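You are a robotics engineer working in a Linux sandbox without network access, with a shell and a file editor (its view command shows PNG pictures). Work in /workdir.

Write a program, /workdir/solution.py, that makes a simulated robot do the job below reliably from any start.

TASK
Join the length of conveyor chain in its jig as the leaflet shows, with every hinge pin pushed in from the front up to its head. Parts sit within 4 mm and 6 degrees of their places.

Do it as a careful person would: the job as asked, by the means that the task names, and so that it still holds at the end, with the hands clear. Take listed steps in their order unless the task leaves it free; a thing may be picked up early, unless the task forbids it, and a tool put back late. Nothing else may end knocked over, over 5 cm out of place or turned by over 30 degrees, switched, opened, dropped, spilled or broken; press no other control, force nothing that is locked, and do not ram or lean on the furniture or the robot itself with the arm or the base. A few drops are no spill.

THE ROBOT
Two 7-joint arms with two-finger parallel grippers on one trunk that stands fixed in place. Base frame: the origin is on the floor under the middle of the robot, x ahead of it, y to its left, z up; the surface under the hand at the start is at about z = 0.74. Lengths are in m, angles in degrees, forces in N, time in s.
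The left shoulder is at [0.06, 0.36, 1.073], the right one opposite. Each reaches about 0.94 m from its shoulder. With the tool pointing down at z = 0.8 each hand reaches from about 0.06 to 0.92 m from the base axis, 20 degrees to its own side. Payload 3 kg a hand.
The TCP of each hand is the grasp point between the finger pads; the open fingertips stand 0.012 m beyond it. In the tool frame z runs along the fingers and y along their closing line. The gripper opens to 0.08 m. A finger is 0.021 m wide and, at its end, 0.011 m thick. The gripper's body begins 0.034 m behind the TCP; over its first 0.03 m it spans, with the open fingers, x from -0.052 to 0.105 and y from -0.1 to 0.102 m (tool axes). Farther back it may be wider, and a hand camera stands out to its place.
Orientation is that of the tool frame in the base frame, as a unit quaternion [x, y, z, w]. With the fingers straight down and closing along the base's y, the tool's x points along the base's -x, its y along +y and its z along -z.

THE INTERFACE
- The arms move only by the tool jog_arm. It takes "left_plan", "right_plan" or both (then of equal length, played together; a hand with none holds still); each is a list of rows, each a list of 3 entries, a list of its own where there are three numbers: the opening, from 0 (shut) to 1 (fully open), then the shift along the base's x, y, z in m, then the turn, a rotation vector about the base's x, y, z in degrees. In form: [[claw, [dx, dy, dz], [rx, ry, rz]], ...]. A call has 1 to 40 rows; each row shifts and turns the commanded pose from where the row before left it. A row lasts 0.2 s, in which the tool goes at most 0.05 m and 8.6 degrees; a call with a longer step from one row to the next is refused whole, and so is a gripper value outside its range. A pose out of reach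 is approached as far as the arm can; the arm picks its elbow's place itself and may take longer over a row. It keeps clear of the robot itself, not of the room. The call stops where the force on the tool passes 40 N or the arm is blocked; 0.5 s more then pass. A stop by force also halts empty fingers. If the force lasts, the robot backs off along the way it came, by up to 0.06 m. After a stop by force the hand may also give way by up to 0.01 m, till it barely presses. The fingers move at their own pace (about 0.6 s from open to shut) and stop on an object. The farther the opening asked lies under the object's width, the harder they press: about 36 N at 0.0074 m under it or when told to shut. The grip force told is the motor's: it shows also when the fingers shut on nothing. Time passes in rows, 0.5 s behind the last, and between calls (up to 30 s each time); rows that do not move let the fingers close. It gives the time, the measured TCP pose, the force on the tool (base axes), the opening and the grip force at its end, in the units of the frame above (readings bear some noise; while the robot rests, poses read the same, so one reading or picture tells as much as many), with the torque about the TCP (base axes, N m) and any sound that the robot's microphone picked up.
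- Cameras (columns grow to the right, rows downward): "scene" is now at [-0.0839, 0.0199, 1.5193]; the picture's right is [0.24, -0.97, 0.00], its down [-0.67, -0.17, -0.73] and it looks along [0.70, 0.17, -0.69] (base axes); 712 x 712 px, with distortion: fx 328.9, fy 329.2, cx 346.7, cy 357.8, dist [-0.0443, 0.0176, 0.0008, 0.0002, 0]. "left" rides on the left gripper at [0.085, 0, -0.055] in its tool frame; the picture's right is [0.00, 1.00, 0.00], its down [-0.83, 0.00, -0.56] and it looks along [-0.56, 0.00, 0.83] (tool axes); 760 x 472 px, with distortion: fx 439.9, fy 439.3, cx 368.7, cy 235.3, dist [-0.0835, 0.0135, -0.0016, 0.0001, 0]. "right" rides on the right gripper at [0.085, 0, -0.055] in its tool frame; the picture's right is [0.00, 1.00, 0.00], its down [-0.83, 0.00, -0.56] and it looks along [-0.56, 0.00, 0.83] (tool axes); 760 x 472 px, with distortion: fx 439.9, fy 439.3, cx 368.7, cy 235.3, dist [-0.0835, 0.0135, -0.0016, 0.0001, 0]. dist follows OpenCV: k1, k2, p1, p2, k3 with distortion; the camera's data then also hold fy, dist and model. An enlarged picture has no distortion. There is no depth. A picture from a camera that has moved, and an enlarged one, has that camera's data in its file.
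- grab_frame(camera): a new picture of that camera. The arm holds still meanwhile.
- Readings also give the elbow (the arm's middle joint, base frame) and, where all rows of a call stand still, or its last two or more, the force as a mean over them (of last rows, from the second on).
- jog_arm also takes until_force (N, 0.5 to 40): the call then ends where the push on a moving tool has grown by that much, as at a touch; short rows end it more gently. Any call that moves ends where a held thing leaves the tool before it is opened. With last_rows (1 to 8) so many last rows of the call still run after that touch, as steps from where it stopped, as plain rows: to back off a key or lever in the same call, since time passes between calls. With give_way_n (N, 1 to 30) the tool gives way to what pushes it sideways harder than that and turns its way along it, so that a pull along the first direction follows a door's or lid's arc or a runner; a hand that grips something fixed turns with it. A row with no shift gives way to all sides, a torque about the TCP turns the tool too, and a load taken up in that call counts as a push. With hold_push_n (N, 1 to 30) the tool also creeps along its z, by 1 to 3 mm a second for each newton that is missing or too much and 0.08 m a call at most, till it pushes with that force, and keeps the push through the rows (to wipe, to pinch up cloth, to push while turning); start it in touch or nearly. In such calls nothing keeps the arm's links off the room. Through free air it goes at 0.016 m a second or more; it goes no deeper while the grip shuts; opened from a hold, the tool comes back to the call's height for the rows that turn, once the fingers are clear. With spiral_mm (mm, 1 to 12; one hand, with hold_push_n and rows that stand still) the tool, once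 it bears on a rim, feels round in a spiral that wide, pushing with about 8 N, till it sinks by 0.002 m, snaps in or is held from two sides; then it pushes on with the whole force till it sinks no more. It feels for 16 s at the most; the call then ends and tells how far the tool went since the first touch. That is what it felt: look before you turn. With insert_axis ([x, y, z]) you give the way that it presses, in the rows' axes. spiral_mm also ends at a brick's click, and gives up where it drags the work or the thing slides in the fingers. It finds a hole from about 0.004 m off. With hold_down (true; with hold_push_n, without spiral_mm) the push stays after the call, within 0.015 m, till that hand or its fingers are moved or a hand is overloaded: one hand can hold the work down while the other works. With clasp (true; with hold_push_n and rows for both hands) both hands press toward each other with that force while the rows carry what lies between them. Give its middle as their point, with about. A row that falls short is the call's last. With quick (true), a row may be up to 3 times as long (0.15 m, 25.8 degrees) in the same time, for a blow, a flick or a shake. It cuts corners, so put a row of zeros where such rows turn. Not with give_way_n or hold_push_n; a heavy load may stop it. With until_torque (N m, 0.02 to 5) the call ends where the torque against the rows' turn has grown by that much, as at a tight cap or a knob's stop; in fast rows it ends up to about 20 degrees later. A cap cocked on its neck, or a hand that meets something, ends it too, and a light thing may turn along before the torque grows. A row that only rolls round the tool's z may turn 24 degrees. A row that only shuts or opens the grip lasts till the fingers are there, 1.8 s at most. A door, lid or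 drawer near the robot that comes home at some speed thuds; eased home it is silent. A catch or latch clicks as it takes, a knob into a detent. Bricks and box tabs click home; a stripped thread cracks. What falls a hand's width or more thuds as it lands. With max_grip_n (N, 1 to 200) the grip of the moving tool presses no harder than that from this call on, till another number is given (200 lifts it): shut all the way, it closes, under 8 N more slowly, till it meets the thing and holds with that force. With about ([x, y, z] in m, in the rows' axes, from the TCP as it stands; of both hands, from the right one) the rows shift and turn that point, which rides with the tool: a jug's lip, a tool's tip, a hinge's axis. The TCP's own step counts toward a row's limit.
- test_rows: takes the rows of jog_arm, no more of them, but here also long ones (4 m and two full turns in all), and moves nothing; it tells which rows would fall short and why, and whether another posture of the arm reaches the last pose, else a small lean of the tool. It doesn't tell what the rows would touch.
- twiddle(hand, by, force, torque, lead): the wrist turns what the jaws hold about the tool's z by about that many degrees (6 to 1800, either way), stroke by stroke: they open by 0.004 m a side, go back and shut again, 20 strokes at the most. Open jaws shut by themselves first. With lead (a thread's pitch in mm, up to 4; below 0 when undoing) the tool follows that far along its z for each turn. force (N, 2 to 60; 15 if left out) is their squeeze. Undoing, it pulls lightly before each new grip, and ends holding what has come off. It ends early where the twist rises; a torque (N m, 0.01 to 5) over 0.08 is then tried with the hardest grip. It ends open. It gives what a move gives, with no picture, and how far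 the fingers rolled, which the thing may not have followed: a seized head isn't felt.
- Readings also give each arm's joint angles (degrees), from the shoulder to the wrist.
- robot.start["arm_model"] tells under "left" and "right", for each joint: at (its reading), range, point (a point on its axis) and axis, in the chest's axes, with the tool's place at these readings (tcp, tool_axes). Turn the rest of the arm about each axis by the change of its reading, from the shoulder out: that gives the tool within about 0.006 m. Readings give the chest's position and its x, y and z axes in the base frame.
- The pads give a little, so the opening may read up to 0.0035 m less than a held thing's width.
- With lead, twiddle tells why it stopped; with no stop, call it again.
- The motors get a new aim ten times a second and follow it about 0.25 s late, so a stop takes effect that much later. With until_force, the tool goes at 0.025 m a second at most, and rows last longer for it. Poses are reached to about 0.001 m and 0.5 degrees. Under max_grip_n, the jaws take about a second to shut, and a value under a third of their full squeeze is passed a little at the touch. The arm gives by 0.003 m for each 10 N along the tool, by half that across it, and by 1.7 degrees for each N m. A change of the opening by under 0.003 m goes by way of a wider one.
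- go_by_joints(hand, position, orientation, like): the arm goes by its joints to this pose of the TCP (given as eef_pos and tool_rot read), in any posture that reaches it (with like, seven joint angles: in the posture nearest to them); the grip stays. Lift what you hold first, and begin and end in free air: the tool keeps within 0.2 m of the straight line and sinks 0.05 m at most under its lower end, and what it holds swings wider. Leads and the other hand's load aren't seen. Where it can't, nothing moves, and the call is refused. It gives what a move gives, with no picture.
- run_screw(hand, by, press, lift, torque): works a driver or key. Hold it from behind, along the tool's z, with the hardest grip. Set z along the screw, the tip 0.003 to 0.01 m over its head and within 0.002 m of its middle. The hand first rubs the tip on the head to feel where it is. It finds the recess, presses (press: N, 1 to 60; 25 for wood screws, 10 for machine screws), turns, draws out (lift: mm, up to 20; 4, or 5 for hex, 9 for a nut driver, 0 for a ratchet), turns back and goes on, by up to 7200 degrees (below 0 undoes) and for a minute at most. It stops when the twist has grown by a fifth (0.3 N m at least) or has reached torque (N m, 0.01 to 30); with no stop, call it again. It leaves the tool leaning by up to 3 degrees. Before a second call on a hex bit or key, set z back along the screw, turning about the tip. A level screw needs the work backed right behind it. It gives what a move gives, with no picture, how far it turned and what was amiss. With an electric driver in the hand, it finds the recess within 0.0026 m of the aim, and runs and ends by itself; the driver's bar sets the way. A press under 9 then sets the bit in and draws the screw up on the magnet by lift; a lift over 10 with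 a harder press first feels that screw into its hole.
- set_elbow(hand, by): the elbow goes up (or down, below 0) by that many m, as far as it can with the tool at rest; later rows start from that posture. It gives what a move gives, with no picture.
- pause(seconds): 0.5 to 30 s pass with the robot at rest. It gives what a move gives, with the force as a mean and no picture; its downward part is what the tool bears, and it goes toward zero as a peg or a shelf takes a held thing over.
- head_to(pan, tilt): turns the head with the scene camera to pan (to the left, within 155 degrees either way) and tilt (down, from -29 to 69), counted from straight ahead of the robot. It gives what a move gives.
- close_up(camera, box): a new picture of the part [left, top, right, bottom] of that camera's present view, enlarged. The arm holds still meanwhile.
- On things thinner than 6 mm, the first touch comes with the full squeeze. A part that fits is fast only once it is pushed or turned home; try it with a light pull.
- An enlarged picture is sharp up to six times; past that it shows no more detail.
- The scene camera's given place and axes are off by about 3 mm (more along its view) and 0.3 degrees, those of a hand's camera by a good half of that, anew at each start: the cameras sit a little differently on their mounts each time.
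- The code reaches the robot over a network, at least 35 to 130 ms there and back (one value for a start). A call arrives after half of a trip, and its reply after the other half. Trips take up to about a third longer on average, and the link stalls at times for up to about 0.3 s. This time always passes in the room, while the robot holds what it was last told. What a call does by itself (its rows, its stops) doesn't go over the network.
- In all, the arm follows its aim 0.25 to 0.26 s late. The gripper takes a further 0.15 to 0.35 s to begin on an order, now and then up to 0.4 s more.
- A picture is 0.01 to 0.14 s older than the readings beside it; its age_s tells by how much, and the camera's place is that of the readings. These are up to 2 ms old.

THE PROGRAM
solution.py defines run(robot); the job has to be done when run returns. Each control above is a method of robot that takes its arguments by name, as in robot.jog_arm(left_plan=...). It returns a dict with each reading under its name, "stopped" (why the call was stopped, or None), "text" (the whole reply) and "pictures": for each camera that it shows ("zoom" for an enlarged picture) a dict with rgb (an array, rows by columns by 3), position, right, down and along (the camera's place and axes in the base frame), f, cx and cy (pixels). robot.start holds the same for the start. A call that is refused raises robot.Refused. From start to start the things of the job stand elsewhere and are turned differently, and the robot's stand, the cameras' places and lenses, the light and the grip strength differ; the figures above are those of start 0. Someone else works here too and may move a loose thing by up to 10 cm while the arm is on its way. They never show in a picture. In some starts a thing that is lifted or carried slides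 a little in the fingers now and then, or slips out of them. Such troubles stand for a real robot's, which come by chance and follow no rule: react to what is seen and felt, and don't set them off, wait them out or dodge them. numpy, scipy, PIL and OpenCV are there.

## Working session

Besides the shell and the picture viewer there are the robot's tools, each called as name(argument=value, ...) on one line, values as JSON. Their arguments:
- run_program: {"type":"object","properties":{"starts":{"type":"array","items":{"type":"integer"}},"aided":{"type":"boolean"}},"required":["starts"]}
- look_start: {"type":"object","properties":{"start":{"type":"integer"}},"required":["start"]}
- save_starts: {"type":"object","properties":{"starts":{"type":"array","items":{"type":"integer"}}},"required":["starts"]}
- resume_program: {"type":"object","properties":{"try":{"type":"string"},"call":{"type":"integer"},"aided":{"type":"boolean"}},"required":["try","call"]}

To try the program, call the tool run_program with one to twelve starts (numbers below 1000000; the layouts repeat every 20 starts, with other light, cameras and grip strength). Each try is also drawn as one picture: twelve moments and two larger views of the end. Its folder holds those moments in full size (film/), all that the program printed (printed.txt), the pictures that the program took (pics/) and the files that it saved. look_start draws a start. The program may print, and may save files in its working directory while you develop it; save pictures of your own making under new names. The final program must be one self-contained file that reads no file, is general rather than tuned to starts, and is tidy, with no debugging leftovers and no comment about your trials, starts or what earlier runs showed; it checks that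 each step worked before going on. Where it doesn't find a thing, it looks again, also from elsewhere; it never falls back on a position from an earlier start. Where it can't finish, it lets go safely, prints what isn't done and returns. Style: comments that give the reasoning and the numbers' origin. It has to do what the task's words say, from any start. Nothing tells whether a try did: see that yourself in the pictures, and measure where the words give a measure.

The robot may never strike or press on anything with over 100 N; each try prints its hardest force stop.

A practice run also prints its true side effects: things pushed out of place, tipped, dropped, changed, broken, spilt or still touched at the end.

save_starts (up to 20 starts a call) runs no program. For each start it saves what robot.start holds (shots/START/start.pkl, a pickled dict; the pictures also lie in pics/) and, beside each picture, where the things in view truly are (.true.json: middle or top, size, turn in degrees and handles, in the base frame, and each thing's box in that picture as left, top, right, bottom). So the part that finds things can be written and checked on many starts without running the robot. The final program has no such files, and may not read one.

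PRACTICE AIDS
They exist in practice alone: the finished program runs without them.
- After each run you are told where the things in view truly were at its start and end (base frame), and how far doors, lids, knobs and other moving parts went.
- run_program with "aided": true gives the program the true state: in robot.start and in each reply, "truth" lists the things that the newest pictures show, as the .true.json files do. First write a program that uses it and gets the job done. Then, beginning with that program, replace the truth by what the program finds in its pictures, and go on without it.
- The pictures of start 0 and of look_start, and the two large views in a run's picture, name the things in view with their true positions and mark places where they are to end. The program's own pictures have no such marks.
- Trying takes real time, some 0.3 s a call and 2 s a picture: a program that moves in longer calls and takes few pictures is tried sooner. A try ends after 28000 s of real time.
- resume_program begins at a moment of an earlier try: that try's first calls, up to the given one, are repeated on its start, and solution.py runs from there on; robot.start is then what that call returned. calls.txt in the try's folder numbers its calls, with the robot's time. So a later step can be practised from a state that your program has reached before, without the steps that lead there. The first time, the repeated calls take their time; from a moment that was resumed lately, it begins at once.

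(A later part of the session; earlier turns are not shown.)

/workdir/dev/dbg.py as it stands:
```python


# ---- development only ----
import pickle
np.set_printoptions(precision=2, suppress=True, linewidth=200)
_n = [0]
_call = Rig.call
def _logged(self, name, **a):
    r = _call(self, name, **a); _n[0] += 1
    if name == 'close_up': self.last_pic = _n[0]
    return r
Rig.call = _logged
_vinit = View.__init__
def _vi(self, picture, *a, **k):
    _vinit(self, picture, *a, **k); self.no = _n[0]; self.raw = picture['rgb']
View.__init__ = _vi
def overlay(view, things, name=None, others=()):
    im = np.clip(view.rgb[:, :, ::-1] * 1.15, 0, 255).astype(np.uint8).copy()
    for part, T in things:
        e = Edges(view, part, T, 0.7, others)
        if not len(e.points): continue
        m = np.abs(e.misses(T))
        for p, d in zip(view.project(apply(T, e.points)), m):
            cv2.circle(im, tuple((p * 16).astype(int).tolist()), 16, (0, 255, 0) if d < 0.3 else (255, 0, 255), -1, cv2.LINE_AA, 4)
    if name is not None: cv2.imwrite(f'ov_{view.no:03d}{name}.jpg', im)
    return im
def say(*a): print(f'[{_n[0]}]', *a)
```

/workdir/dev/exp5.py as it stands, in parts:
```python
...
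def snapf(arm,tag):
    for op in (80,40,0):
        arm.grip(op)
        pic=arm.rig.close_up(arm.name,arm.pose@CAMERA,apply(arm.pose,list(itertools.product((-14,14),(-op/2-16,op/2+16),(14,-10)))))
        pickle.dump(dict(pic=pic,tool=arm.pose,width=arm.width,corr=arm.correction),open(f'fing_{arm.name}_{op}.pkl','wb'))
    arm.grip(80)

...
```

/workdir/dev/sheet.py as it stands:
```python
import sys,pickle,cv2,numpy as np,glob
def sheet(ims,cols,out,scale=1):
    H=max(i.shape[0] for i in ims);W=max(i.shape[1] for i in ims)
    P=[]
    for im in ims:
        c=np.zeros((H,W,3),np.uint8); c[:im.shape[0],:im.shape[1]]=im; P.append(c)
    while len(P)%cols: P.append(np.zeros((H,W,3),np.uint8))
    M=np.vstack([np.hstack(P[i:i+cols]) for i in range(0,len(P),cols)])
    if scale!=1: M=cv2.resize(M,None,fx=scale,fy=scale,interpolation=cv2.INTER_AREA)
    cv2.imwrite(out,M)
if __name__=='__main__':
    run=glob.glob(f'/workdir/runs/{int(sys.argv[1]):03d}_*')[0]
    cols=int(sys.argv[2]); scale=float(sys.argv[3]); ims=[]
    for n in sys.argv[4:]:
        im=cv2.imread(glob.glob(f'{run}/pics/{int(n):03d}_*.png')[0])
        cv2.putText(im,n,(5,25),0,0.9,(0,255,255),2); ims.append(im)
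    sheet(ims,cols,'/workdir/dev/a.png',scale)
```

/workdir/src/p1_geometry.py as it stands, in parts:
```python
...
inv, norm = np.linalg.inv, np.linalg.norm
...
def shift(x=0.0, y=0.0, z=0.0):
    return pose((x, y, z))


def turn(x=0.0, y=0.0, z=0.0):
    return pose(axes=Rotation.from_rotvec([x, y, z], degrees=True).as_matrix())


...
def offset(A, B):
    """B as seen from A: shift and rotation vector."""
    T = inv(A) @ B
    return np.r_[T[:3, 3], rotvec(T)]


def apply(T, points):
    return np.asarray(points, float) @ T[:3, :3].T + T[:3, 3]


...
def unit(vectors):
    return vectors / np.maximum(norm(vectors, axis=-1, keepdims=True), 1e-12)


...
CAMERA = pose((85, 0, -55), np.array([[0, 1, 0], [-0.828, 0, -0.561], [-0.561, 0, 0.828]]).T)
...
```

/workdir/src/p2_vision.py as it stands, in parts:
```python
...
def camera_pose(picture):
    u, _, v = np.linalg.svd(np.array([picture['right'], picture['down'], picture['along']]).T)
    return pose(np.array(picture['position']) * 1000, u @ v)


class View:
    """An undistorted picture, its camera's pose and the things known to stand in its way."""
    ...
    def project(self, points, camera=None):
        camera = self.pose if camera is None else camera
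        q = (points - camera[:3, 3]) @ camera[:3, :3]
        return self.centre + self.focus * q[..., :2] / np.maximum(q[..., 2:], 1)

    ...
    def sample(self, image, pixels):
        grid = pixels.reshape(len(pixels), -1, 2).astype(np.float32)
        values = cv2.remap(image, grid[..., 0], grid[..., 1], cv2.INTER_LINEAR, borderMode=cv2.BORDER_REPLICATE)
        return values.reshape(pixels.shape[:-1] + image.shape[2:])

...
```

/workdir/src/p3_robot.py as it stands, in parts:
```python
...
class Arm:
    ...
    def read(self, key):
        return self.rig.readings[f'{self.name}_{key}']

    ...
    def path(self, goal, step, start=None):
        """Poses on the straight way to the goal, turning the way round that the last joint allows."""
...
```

View /workdir/dev/a.png

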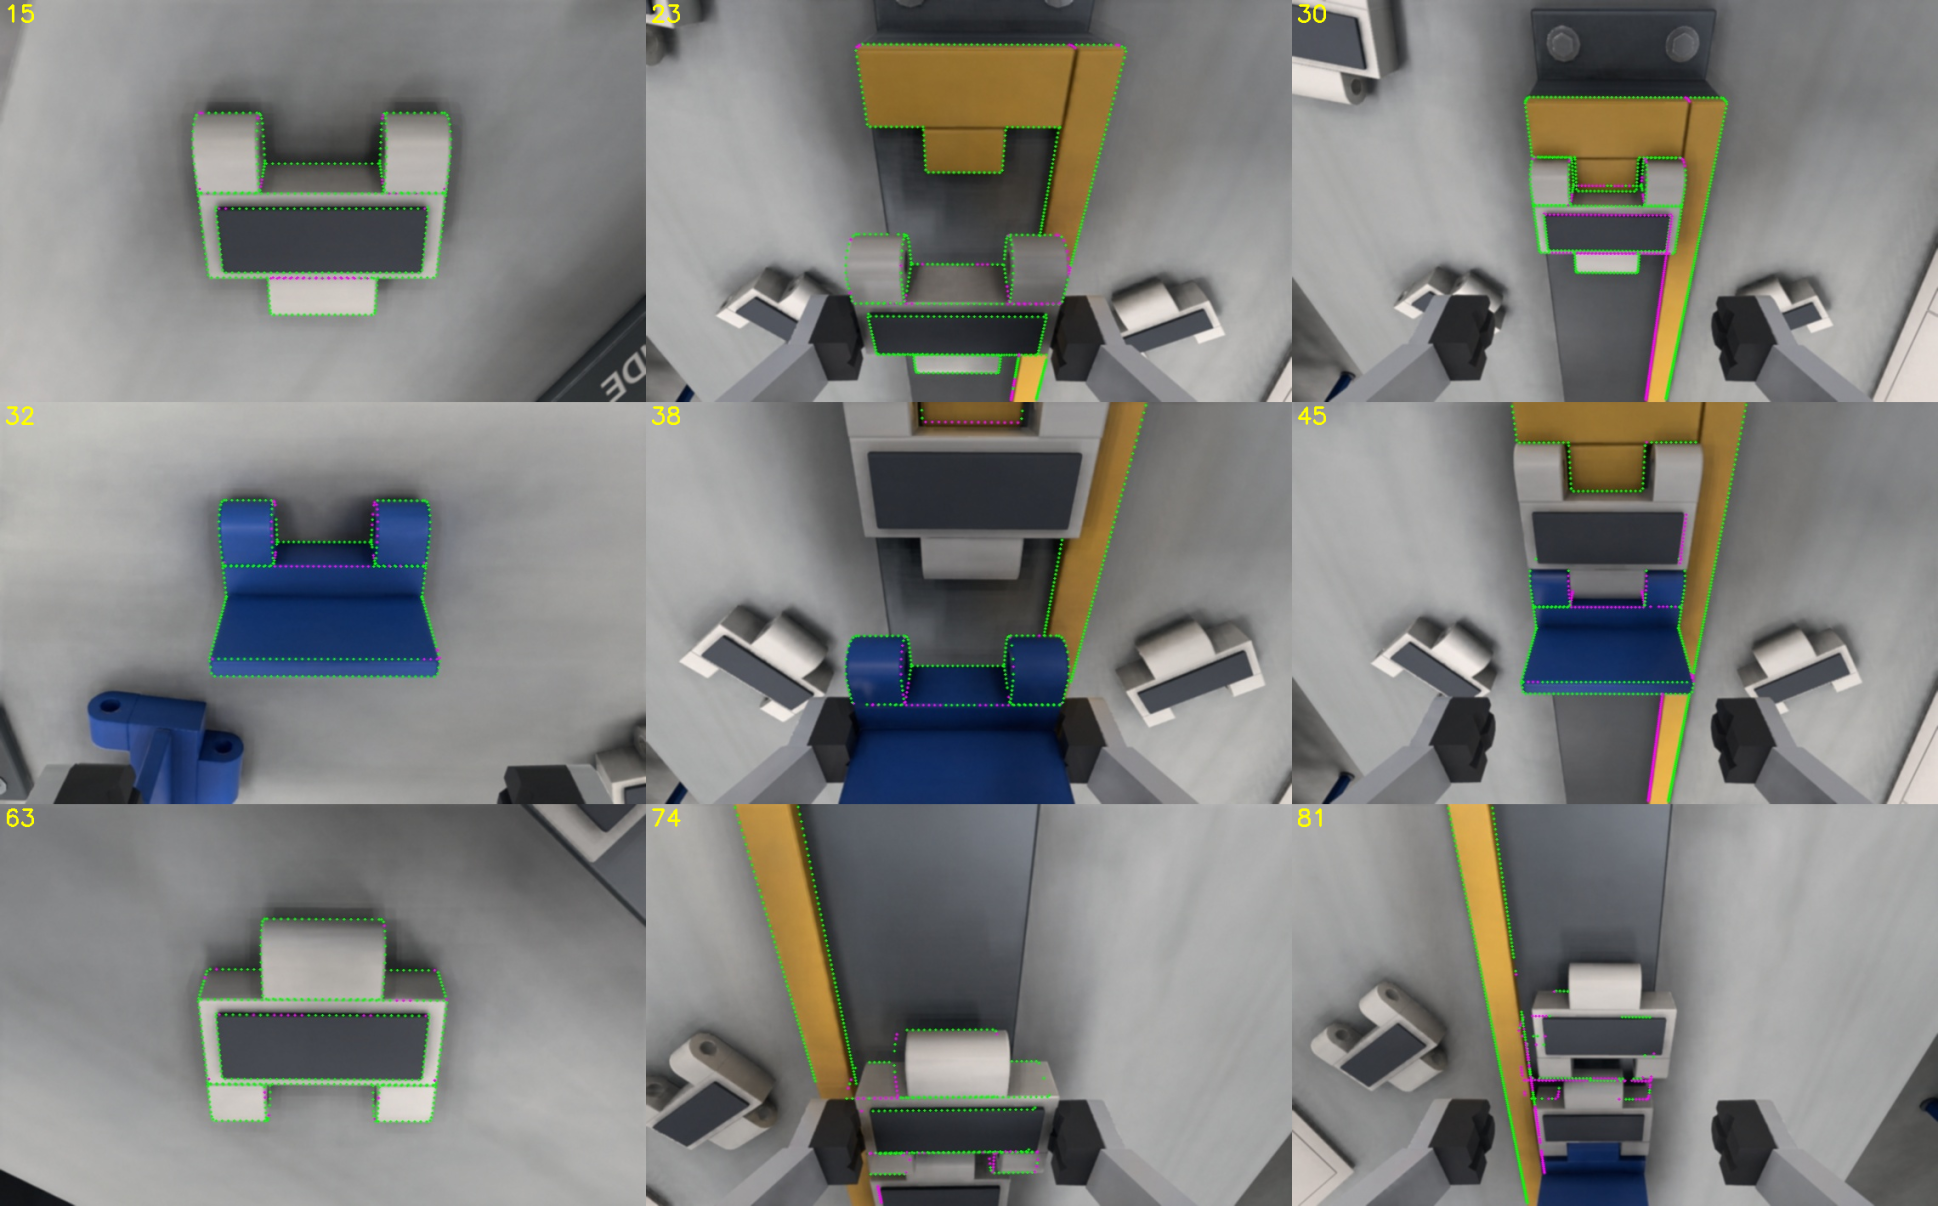

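```bash
cd /workdir && cat > dev/ov.py <<'E'
import sys,glob,cv2,os
sys.path.insert(0,'/workdir/dev')
from sheet import sheet
# ov.py RUN[:START] cols scale callnumbers...   (overlay if there is one, else the raw picture; 12r = raw)
r=sys.argv[1].split(':'); run=glob.glob(f'/workdir/runs/{int(r[0]):03d}_start'+(r[1] if len(r)>1 else '*'))[0]
calls=[int(l.split()[0]) for l in open(run+'/calls.txt') if 'close_up' in l]
zoom=sorted(glob.glob(run+'/pics/*_zoom.png'),key=lambda f:int(os.path.basename(f).split('_')[0]))
raws=dict(zip(calls[::-1],zoom[::-1]))
ims=[]
for n in sys.argv[4:]:
    raw=n.endswith('r'); n=n.rstrip('r')
    fs=([] if raw else sorted(glob.glob(f'{run}/ov_{int(n):03d}[!0-9]*')))[-1:] or [raws[int(n)]]
    im=cv2.imread(fs[0]); cv2.putText(im,n,(5,25),0,0.9,(0,255,255),2); ims.append(im)
sheet(ims,int(sys.argv[2]),'/workdir/dev/a.png',float(sys.argv[3]))
E
python3 dev/ov.py 8 3 0.8 90 97 134 137 149 158 182 200 84
```

```text
Traceback (most recent call last):
  File "/workdir/dev/ov.py", line 12, in <module>
    fs=([] if raw else sorted(glob.glob(f'{run}/ov_{int(n):03d}[!0-9]*')))[-1:] or [raws[int(n)]]
                                                                                    ~~~~^^^^^^^^
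KeyError: 84
```

View /workdir/dev/a.png

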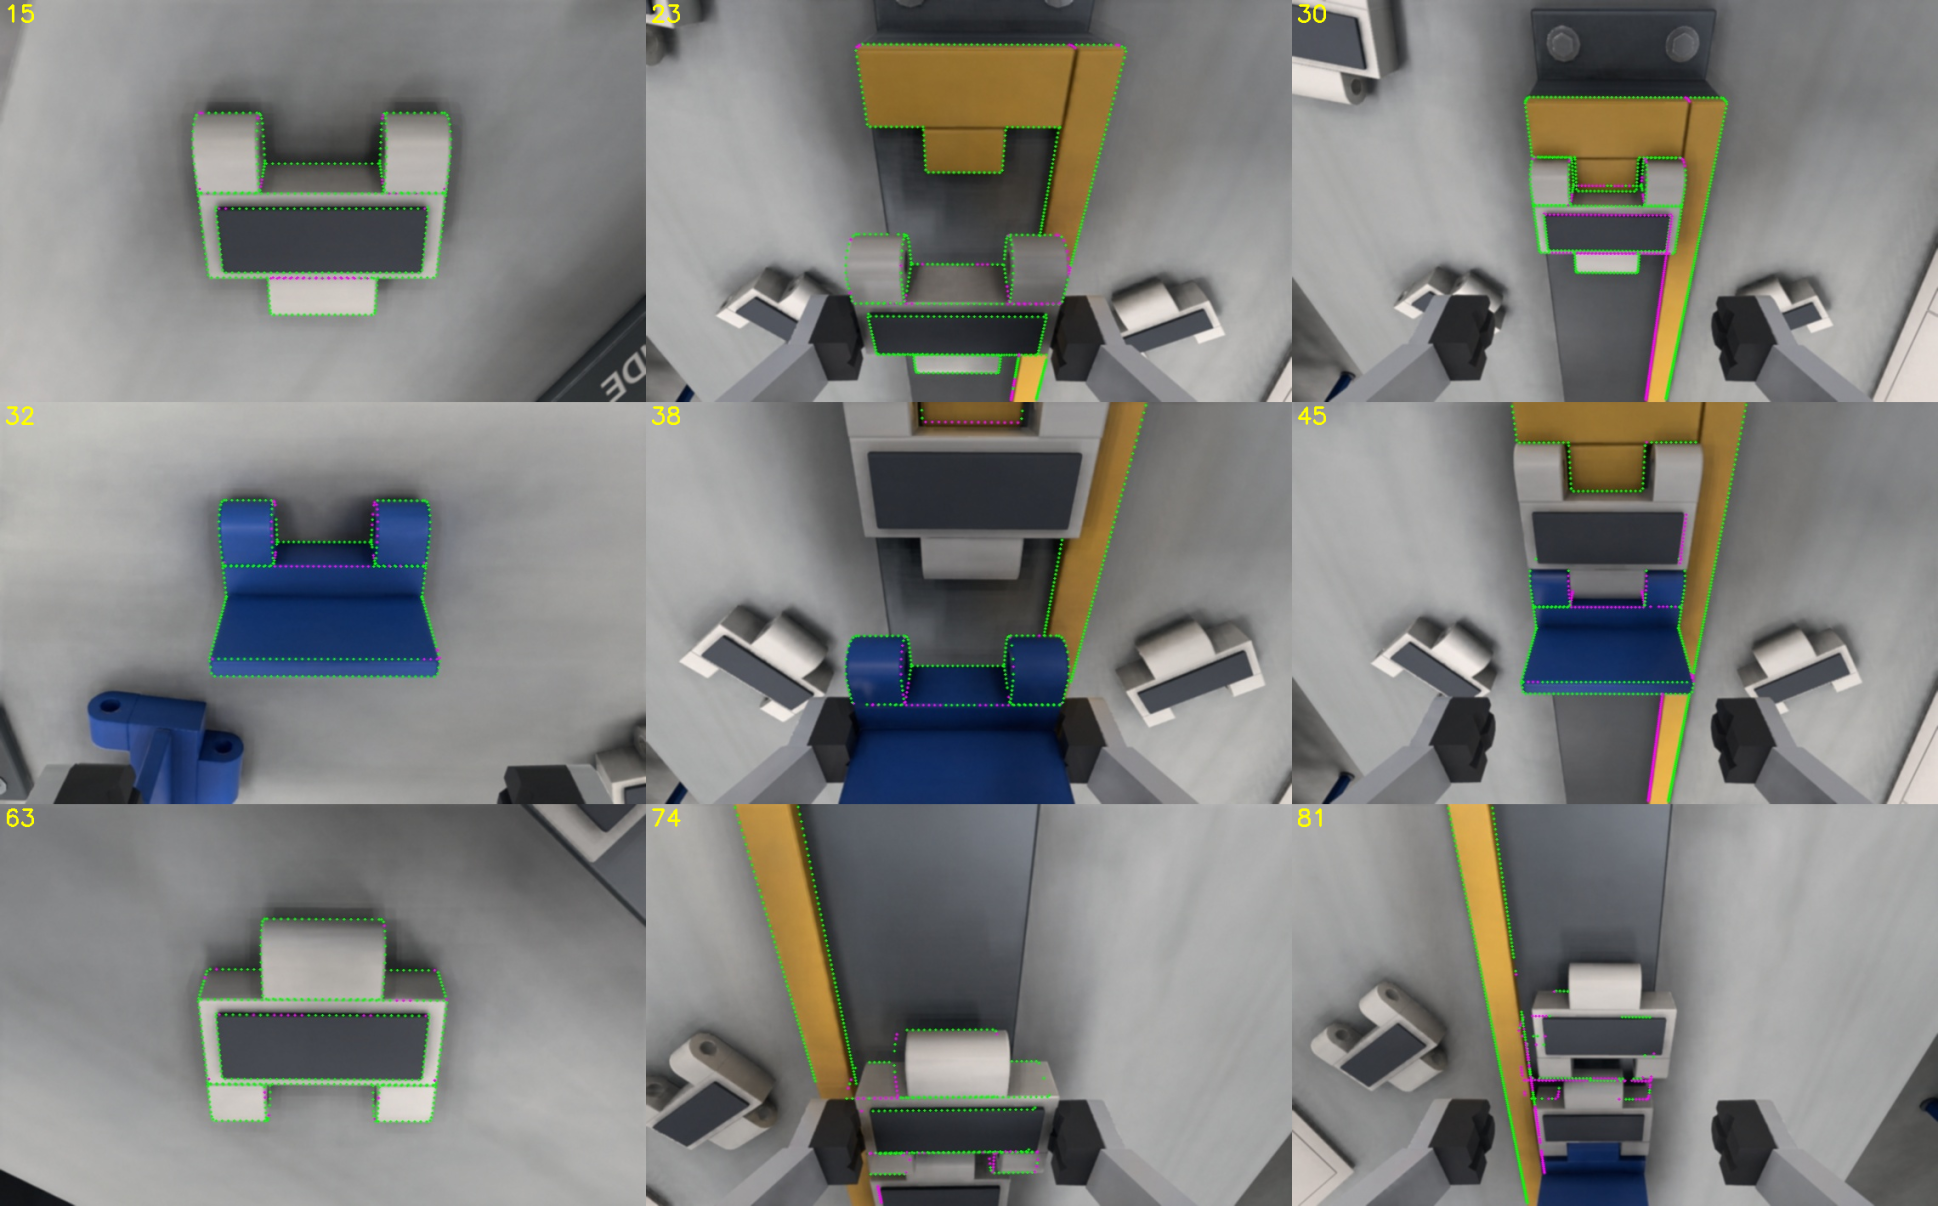

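```bash
cd /workdir && sed -i "s#^ims=\[\]#ims=[]\nif os.path.exists('/workdir/dev/a.png'): os.remove('/workdir/dev/a.png')#" dev/ov.py && python3 dev/ov.py 8 3 0.75 90 97 134 137 149 158 182 200 85
```

```text
(no output)
```

View /workdir/dev/a.png

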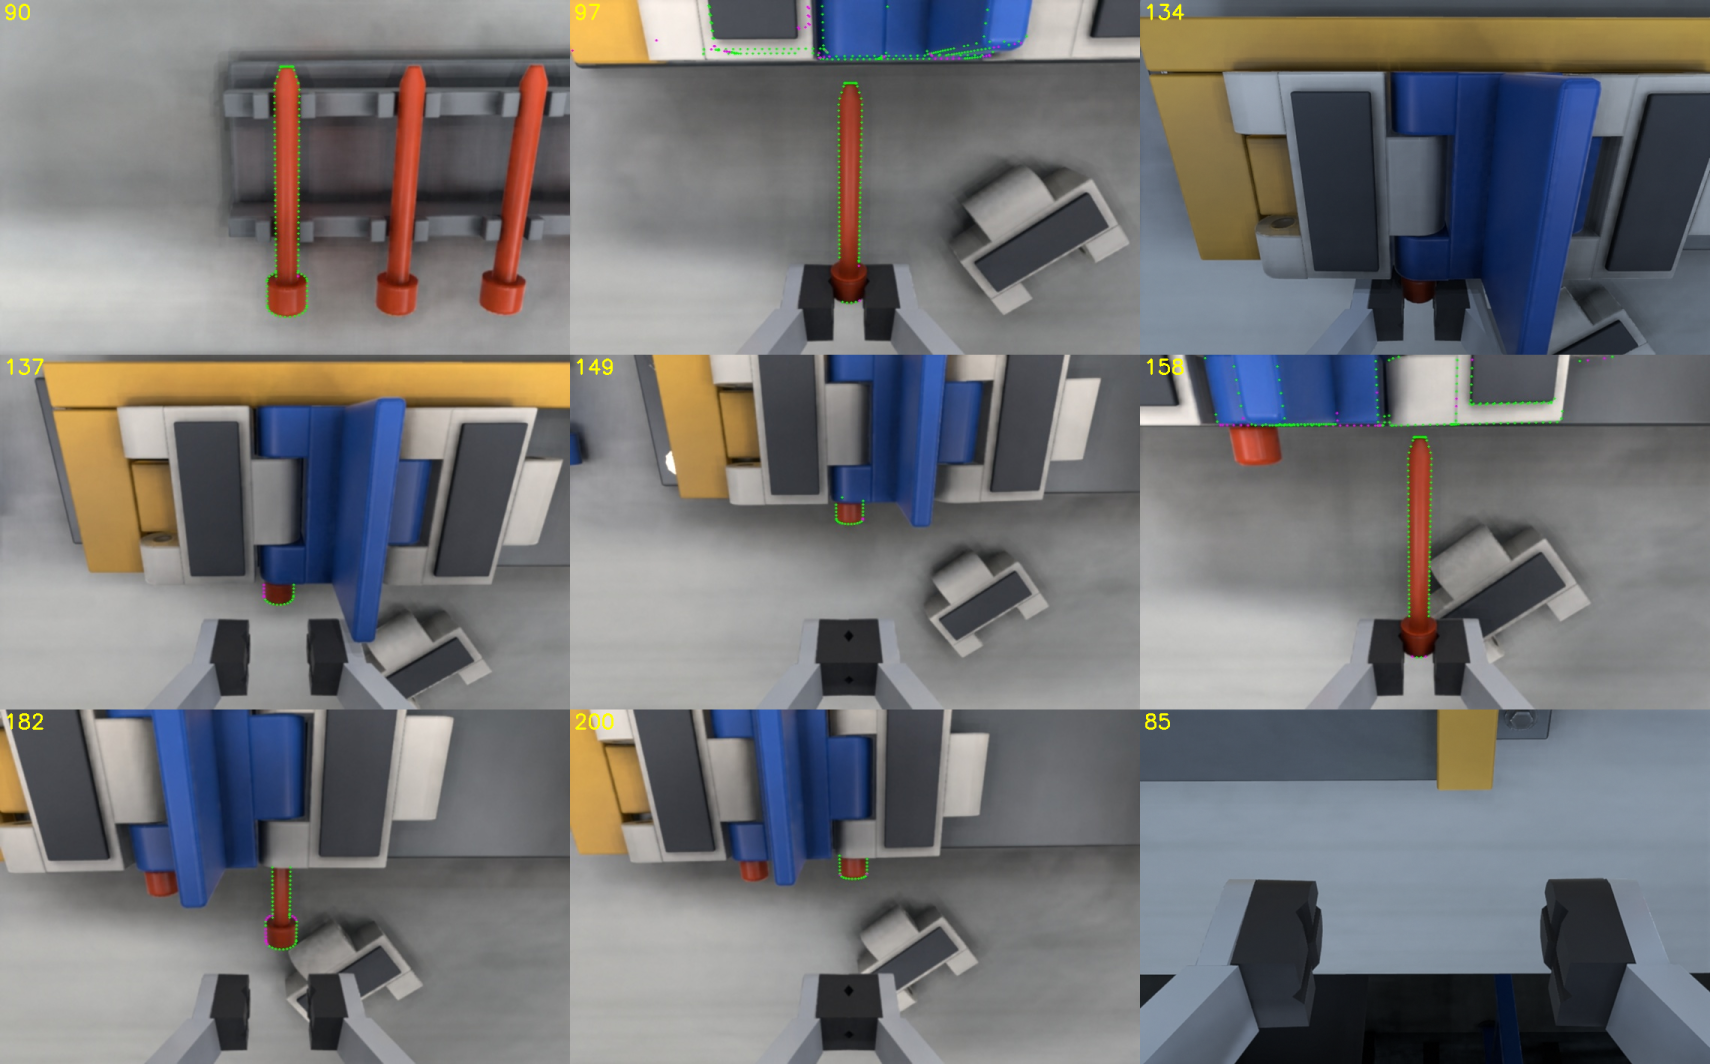

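```bash
cd /workdir && cat > dev/core.py <<'E'
import sys,glob
exec(''.join(open(f).read() for f in sorted(glob.glob('/workdir/src/p[1-9]*.py')))+open('/workdir/dev/dbg.py').read())
sys.path.insert(0,'/workdir/dev')
from sheet import sheet
E
python3 - <<'E'
exec(open('/workdir/dev/core.py').read())
ims=[]
for op in (80,40,0):
    d=pickle.load(open(f'runs/008_start1/fing_right_{op}.pkl','rb')); v=View(d['pic'],d['corr'])
    # re-sample around the +y finger
    c=v.project(apply(d['tool'],[[5,d['width']/2+6,3]]))[0]; s=5*110/v.focus*1.0; s=v.focus/110/22
    M=np.array([[s,0,c[0]-300*s],[0,s,c[1]-300*s]])
    im=cv2.warpAffine(d['pic']['rgb'][:,:,::-1],M,(600,600),flags=cv2.INTER_CUBIC|cv2.WARP_INVERSE_MAP)
    im=(255*(im/255.)**0.55).astype(np.uint8).copy()
    for k in range(0,600,50):
        cv2.line(im,(k,0),(k,8),(0,255,255)); cv2.line(im,(0,k),(8,k),(0,255,255))
    ims.append(im); print(d['width'],M.round(4).tolist())
sheet(ims,3,'dev/a.png')
E
```

```text
80.0 [[0.2074, 0.0, 576.5747], [0.0, 0.2074, 290.5302]]
39.9 [[0.3189, 0.0, 513.5249], [0.0, 0.3189, 193.5317]]
0.0 [[0.5283, 0.0, 323.0504], [0.0, 0.5283, 83.3523]]
```

View /workdir/dev/a.png

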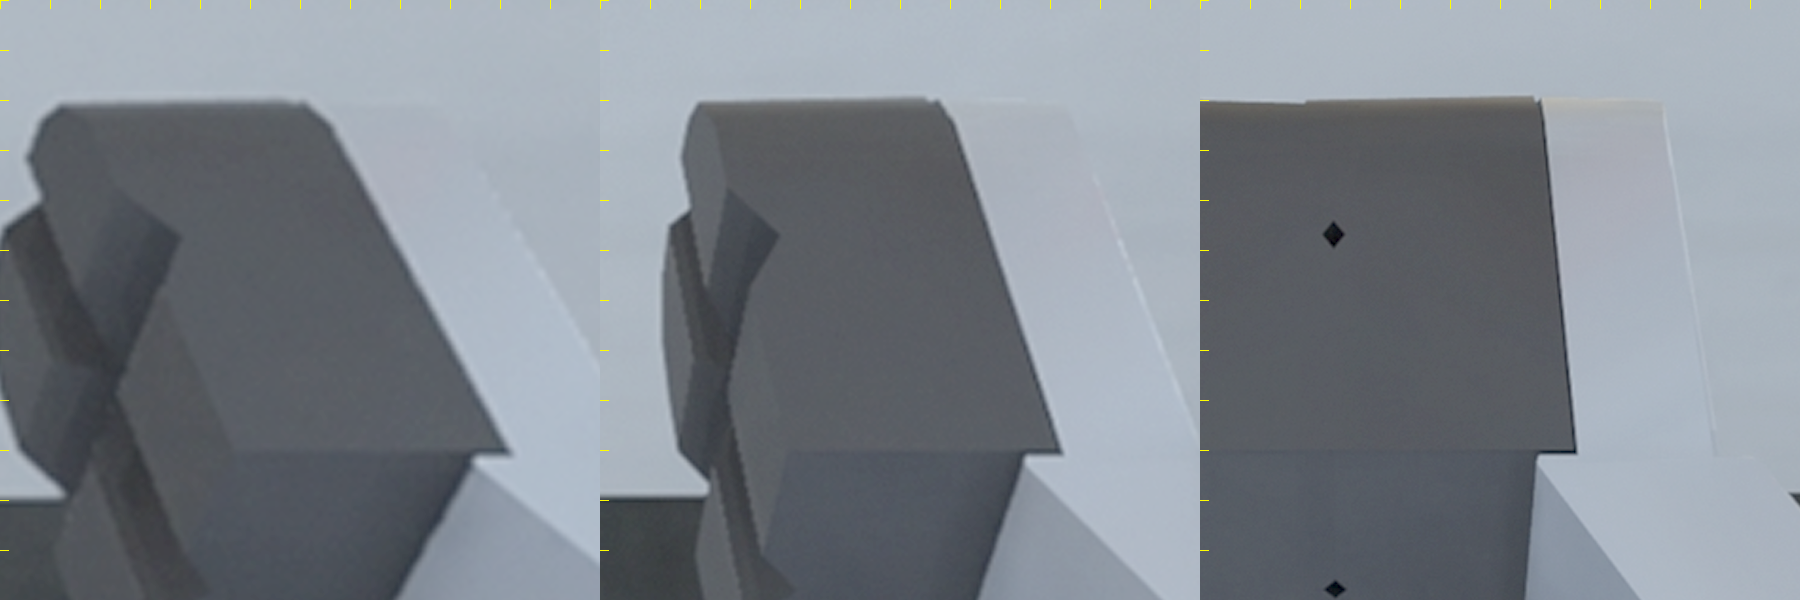

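```bash
cd /workdir && python3 - <<'E'
exec(open('/workdir/dev/core.py').read())
Ms={80:[[0.2074, 0.0, 576.5747], [0.0, 0.2074, 290.5302]],40:[[0.3189, 0.0, 513.5249], [0.0, 0.3189, 193.5317]],0:[[0.5283, 0.0, 323.0504], [0.0, 0.5283, 83.3523]]}
P={'A':[(305,103),(338,101),(340,101)],'A2':[(332,128),(354,124),None],'B':[(513,455),(462,454),(376,453)],'C':[(237,452),(192,451),None],'groove':[(180,236),(178,235),(143,235)],'tipin':[(62,105),(100,103),None],'backlow':[(190,560),(163,557),None],'skin':[(440,108),(470,106),(462,104)]}
for k,ps in P.items():
    A=np.zeros((3,3));b=np.zeros(3)
    for op,p in zip((80,40,0),ps):
        if p is None: continue
        d=pickle.load(open(f'runs/008_start1/fing_right_{op}.pkl','rb')); v=View(d['pic'],d['corr'])
        C=shift(y=-d['width']/2)@inv(d['tool'])@v.pose
        uv=np.array(Ms[op])@[*p,1]; r=unit(C[:3,:3]@np.r_[(uv-v.centre)/v.focus,1]); Q=np.eye(3)-np.outer(r,r); A+=Q; b+=Q@C[:3,3]
    print(k,np.linalg.solve(A,b))
for h in('left','right'):
    d=pickle.load(open(f'runs/008_start1/fing_{h}_80.pkl','rb')); v=View(d['pic'],d['corr']); print(h,offset(CAMERA,inv(d['tool'])@v.pose),(inv(d['tool'])@v.pose)[:3,3],(inv(d['tool'])@camera_pose(d['pic']))[:3,3])
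E
```

```text
A [8.78 8.02 9.23]
A2 [7.16 9.37 9.36]
B [10.01  7.89 -6.5 ]
C [ 6.89  0.1  -4.4 ]
groove [9.79 0.21 2.34]
tipin [ 5.47 -0.05 11.9 ]
backlow [ 1.12 -0.27 -4.94]
skin [ 9.61 12.66  8.31]
left [ 1.74 -0.37 -0.72  0.04  0.03 -0.08] [ 85.71   1.74 -55.39] [ 85.48   1.31 -55.19]
right [-0.88 -0.74  1.06  0.05 -0.06  0.29] [ 85.02  -0.88 -53.7 ] [ 84.71  -0.25 -55.23]
```

```bash
cd /workdir && cat >> dev/core.py <<'E'
def snap(start,n):
    d=pickle.load(open(glob.glob(f'/workdir/runs/00[56]_start{start}/snap{n:03d}.pkl')[0],'rb')); return d
def truth(start):
    out=[]
    import json
    seen=[]
    for n in range(1,7):
        for t in snap(start,n)['truth'] or []:
            k=(t['name'],tuple(t['centre']))
            if k not in seen: seen.append(k); out.append(t)
    return out
E
python3 - <<'E'
exec(open('/workdir/dev/core.py').read())
ims=[]
for s in range(20,40):
    tr=truth(s); L=[t for t in tr if 'leaf' in t['name']]
    print(s,len(tr),[(t['centre'],t['size'],t['yaw']) for t in L], set(t['name'] for t in tr)-{'plain link','flight link','hinge pin','chain leaflet'})
    if L and len(ims)<4:
        t=L[0]; v=View(snap(s,6)['pic'])
        F=shift(t['centre'][0]*1000,t['centre'][1]*1000,740)@turn(z=t['yaw'])@shift(0,-96.5,0)@turn(x=-20)
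        a,b=np.meshgrid(np.arange(-230,230,.5),np.arange(300,-20,-.5))
        im=v.sample(v.rgb,v.project(apply(F,np.stack([a,0*a,b],-1))))
        ims.append(np.clip(im[:,:,::-1]*1.3,0,255).astype(np.uint8))
sheet(ims[:2],2,'dev/a.png')
E
```

```text
20 15 [] set()
21 15 [] set()
22 15 [] set()
23 15 [] set()
24 16 [([0.915, -0.049, 0.873], [0.42, 0.193, 0.265], -101.0)] set()
25 15 [] set()
26 16 [([0.883, -0.118, 0.873], [0.42, 0.193, 0.265], -79.0)] set()
27 15 [] set()
28 16 [([0.849, 0.0, 0.873], [0.42, 0.193, 0.265], -89.0)] set()
29 16 [([0.843, -0.032, 0.873], [0.42, 0.193, 0.265], -85.0)] set()
30 16 [([0.815, -0.08, 0.873], [0.42, 0.193, 0.265], -91.0)] set()
31 15 [] set()
32 15 [] set()
33 16 [([0.872, -0.03, 0.873], [0.42, 0.193, 0.265], -88.0)] set()
34 16 [([0.885, -0.039, 0.873], [0.42, 0.193, 0.265], -87.0)] set()
35 15 [] set()
36 15 [] set()
37 16 [([0.841, 0.106, 0.873], [0.42, 0.193, 0.265], -89.0)] set()
38 16 [([0.872, -0.141, 0.873], [0.42, 0.193, 0.265], -101.0)] set()
39 15 [] set()
```

View /workdir/dev/a.png

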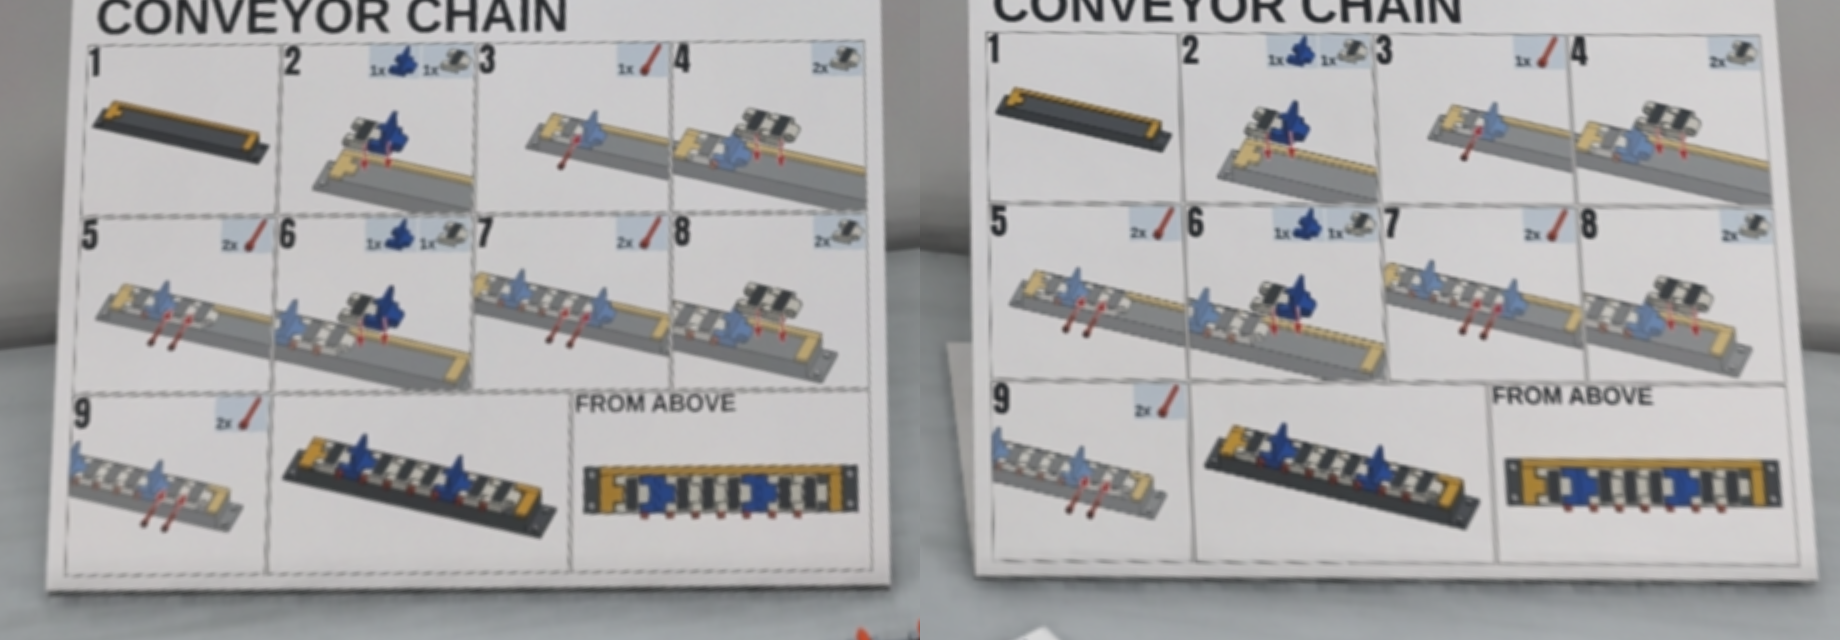

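```bash
cd /workdir && ls runs/008_start1/film; python3 - <<'E'
import cv2,glob,sys
sys.path.insert(0,'dev')
from sheet import sheet
fs=sorted(glob.glob('runs/008_start1/film/*.png'))
ims=[cv2.imread(f) for f in fs]; print([i.shape for i in ims][:3])
sheet([ims[i] for i in (3,7)],2,'dev/a.png',1.0)
E
```

```text
00_0s.png
01_17s.png
02_34s.png
03_53s.png
04_71s.png
05_88s.png
06_115s.png
07_140s.png
08_165s.png
09_195s.png
10_232s.png
11_265s.png
[(400, 640, 3), (400, 640, 3), (400, 640, 3)]
```

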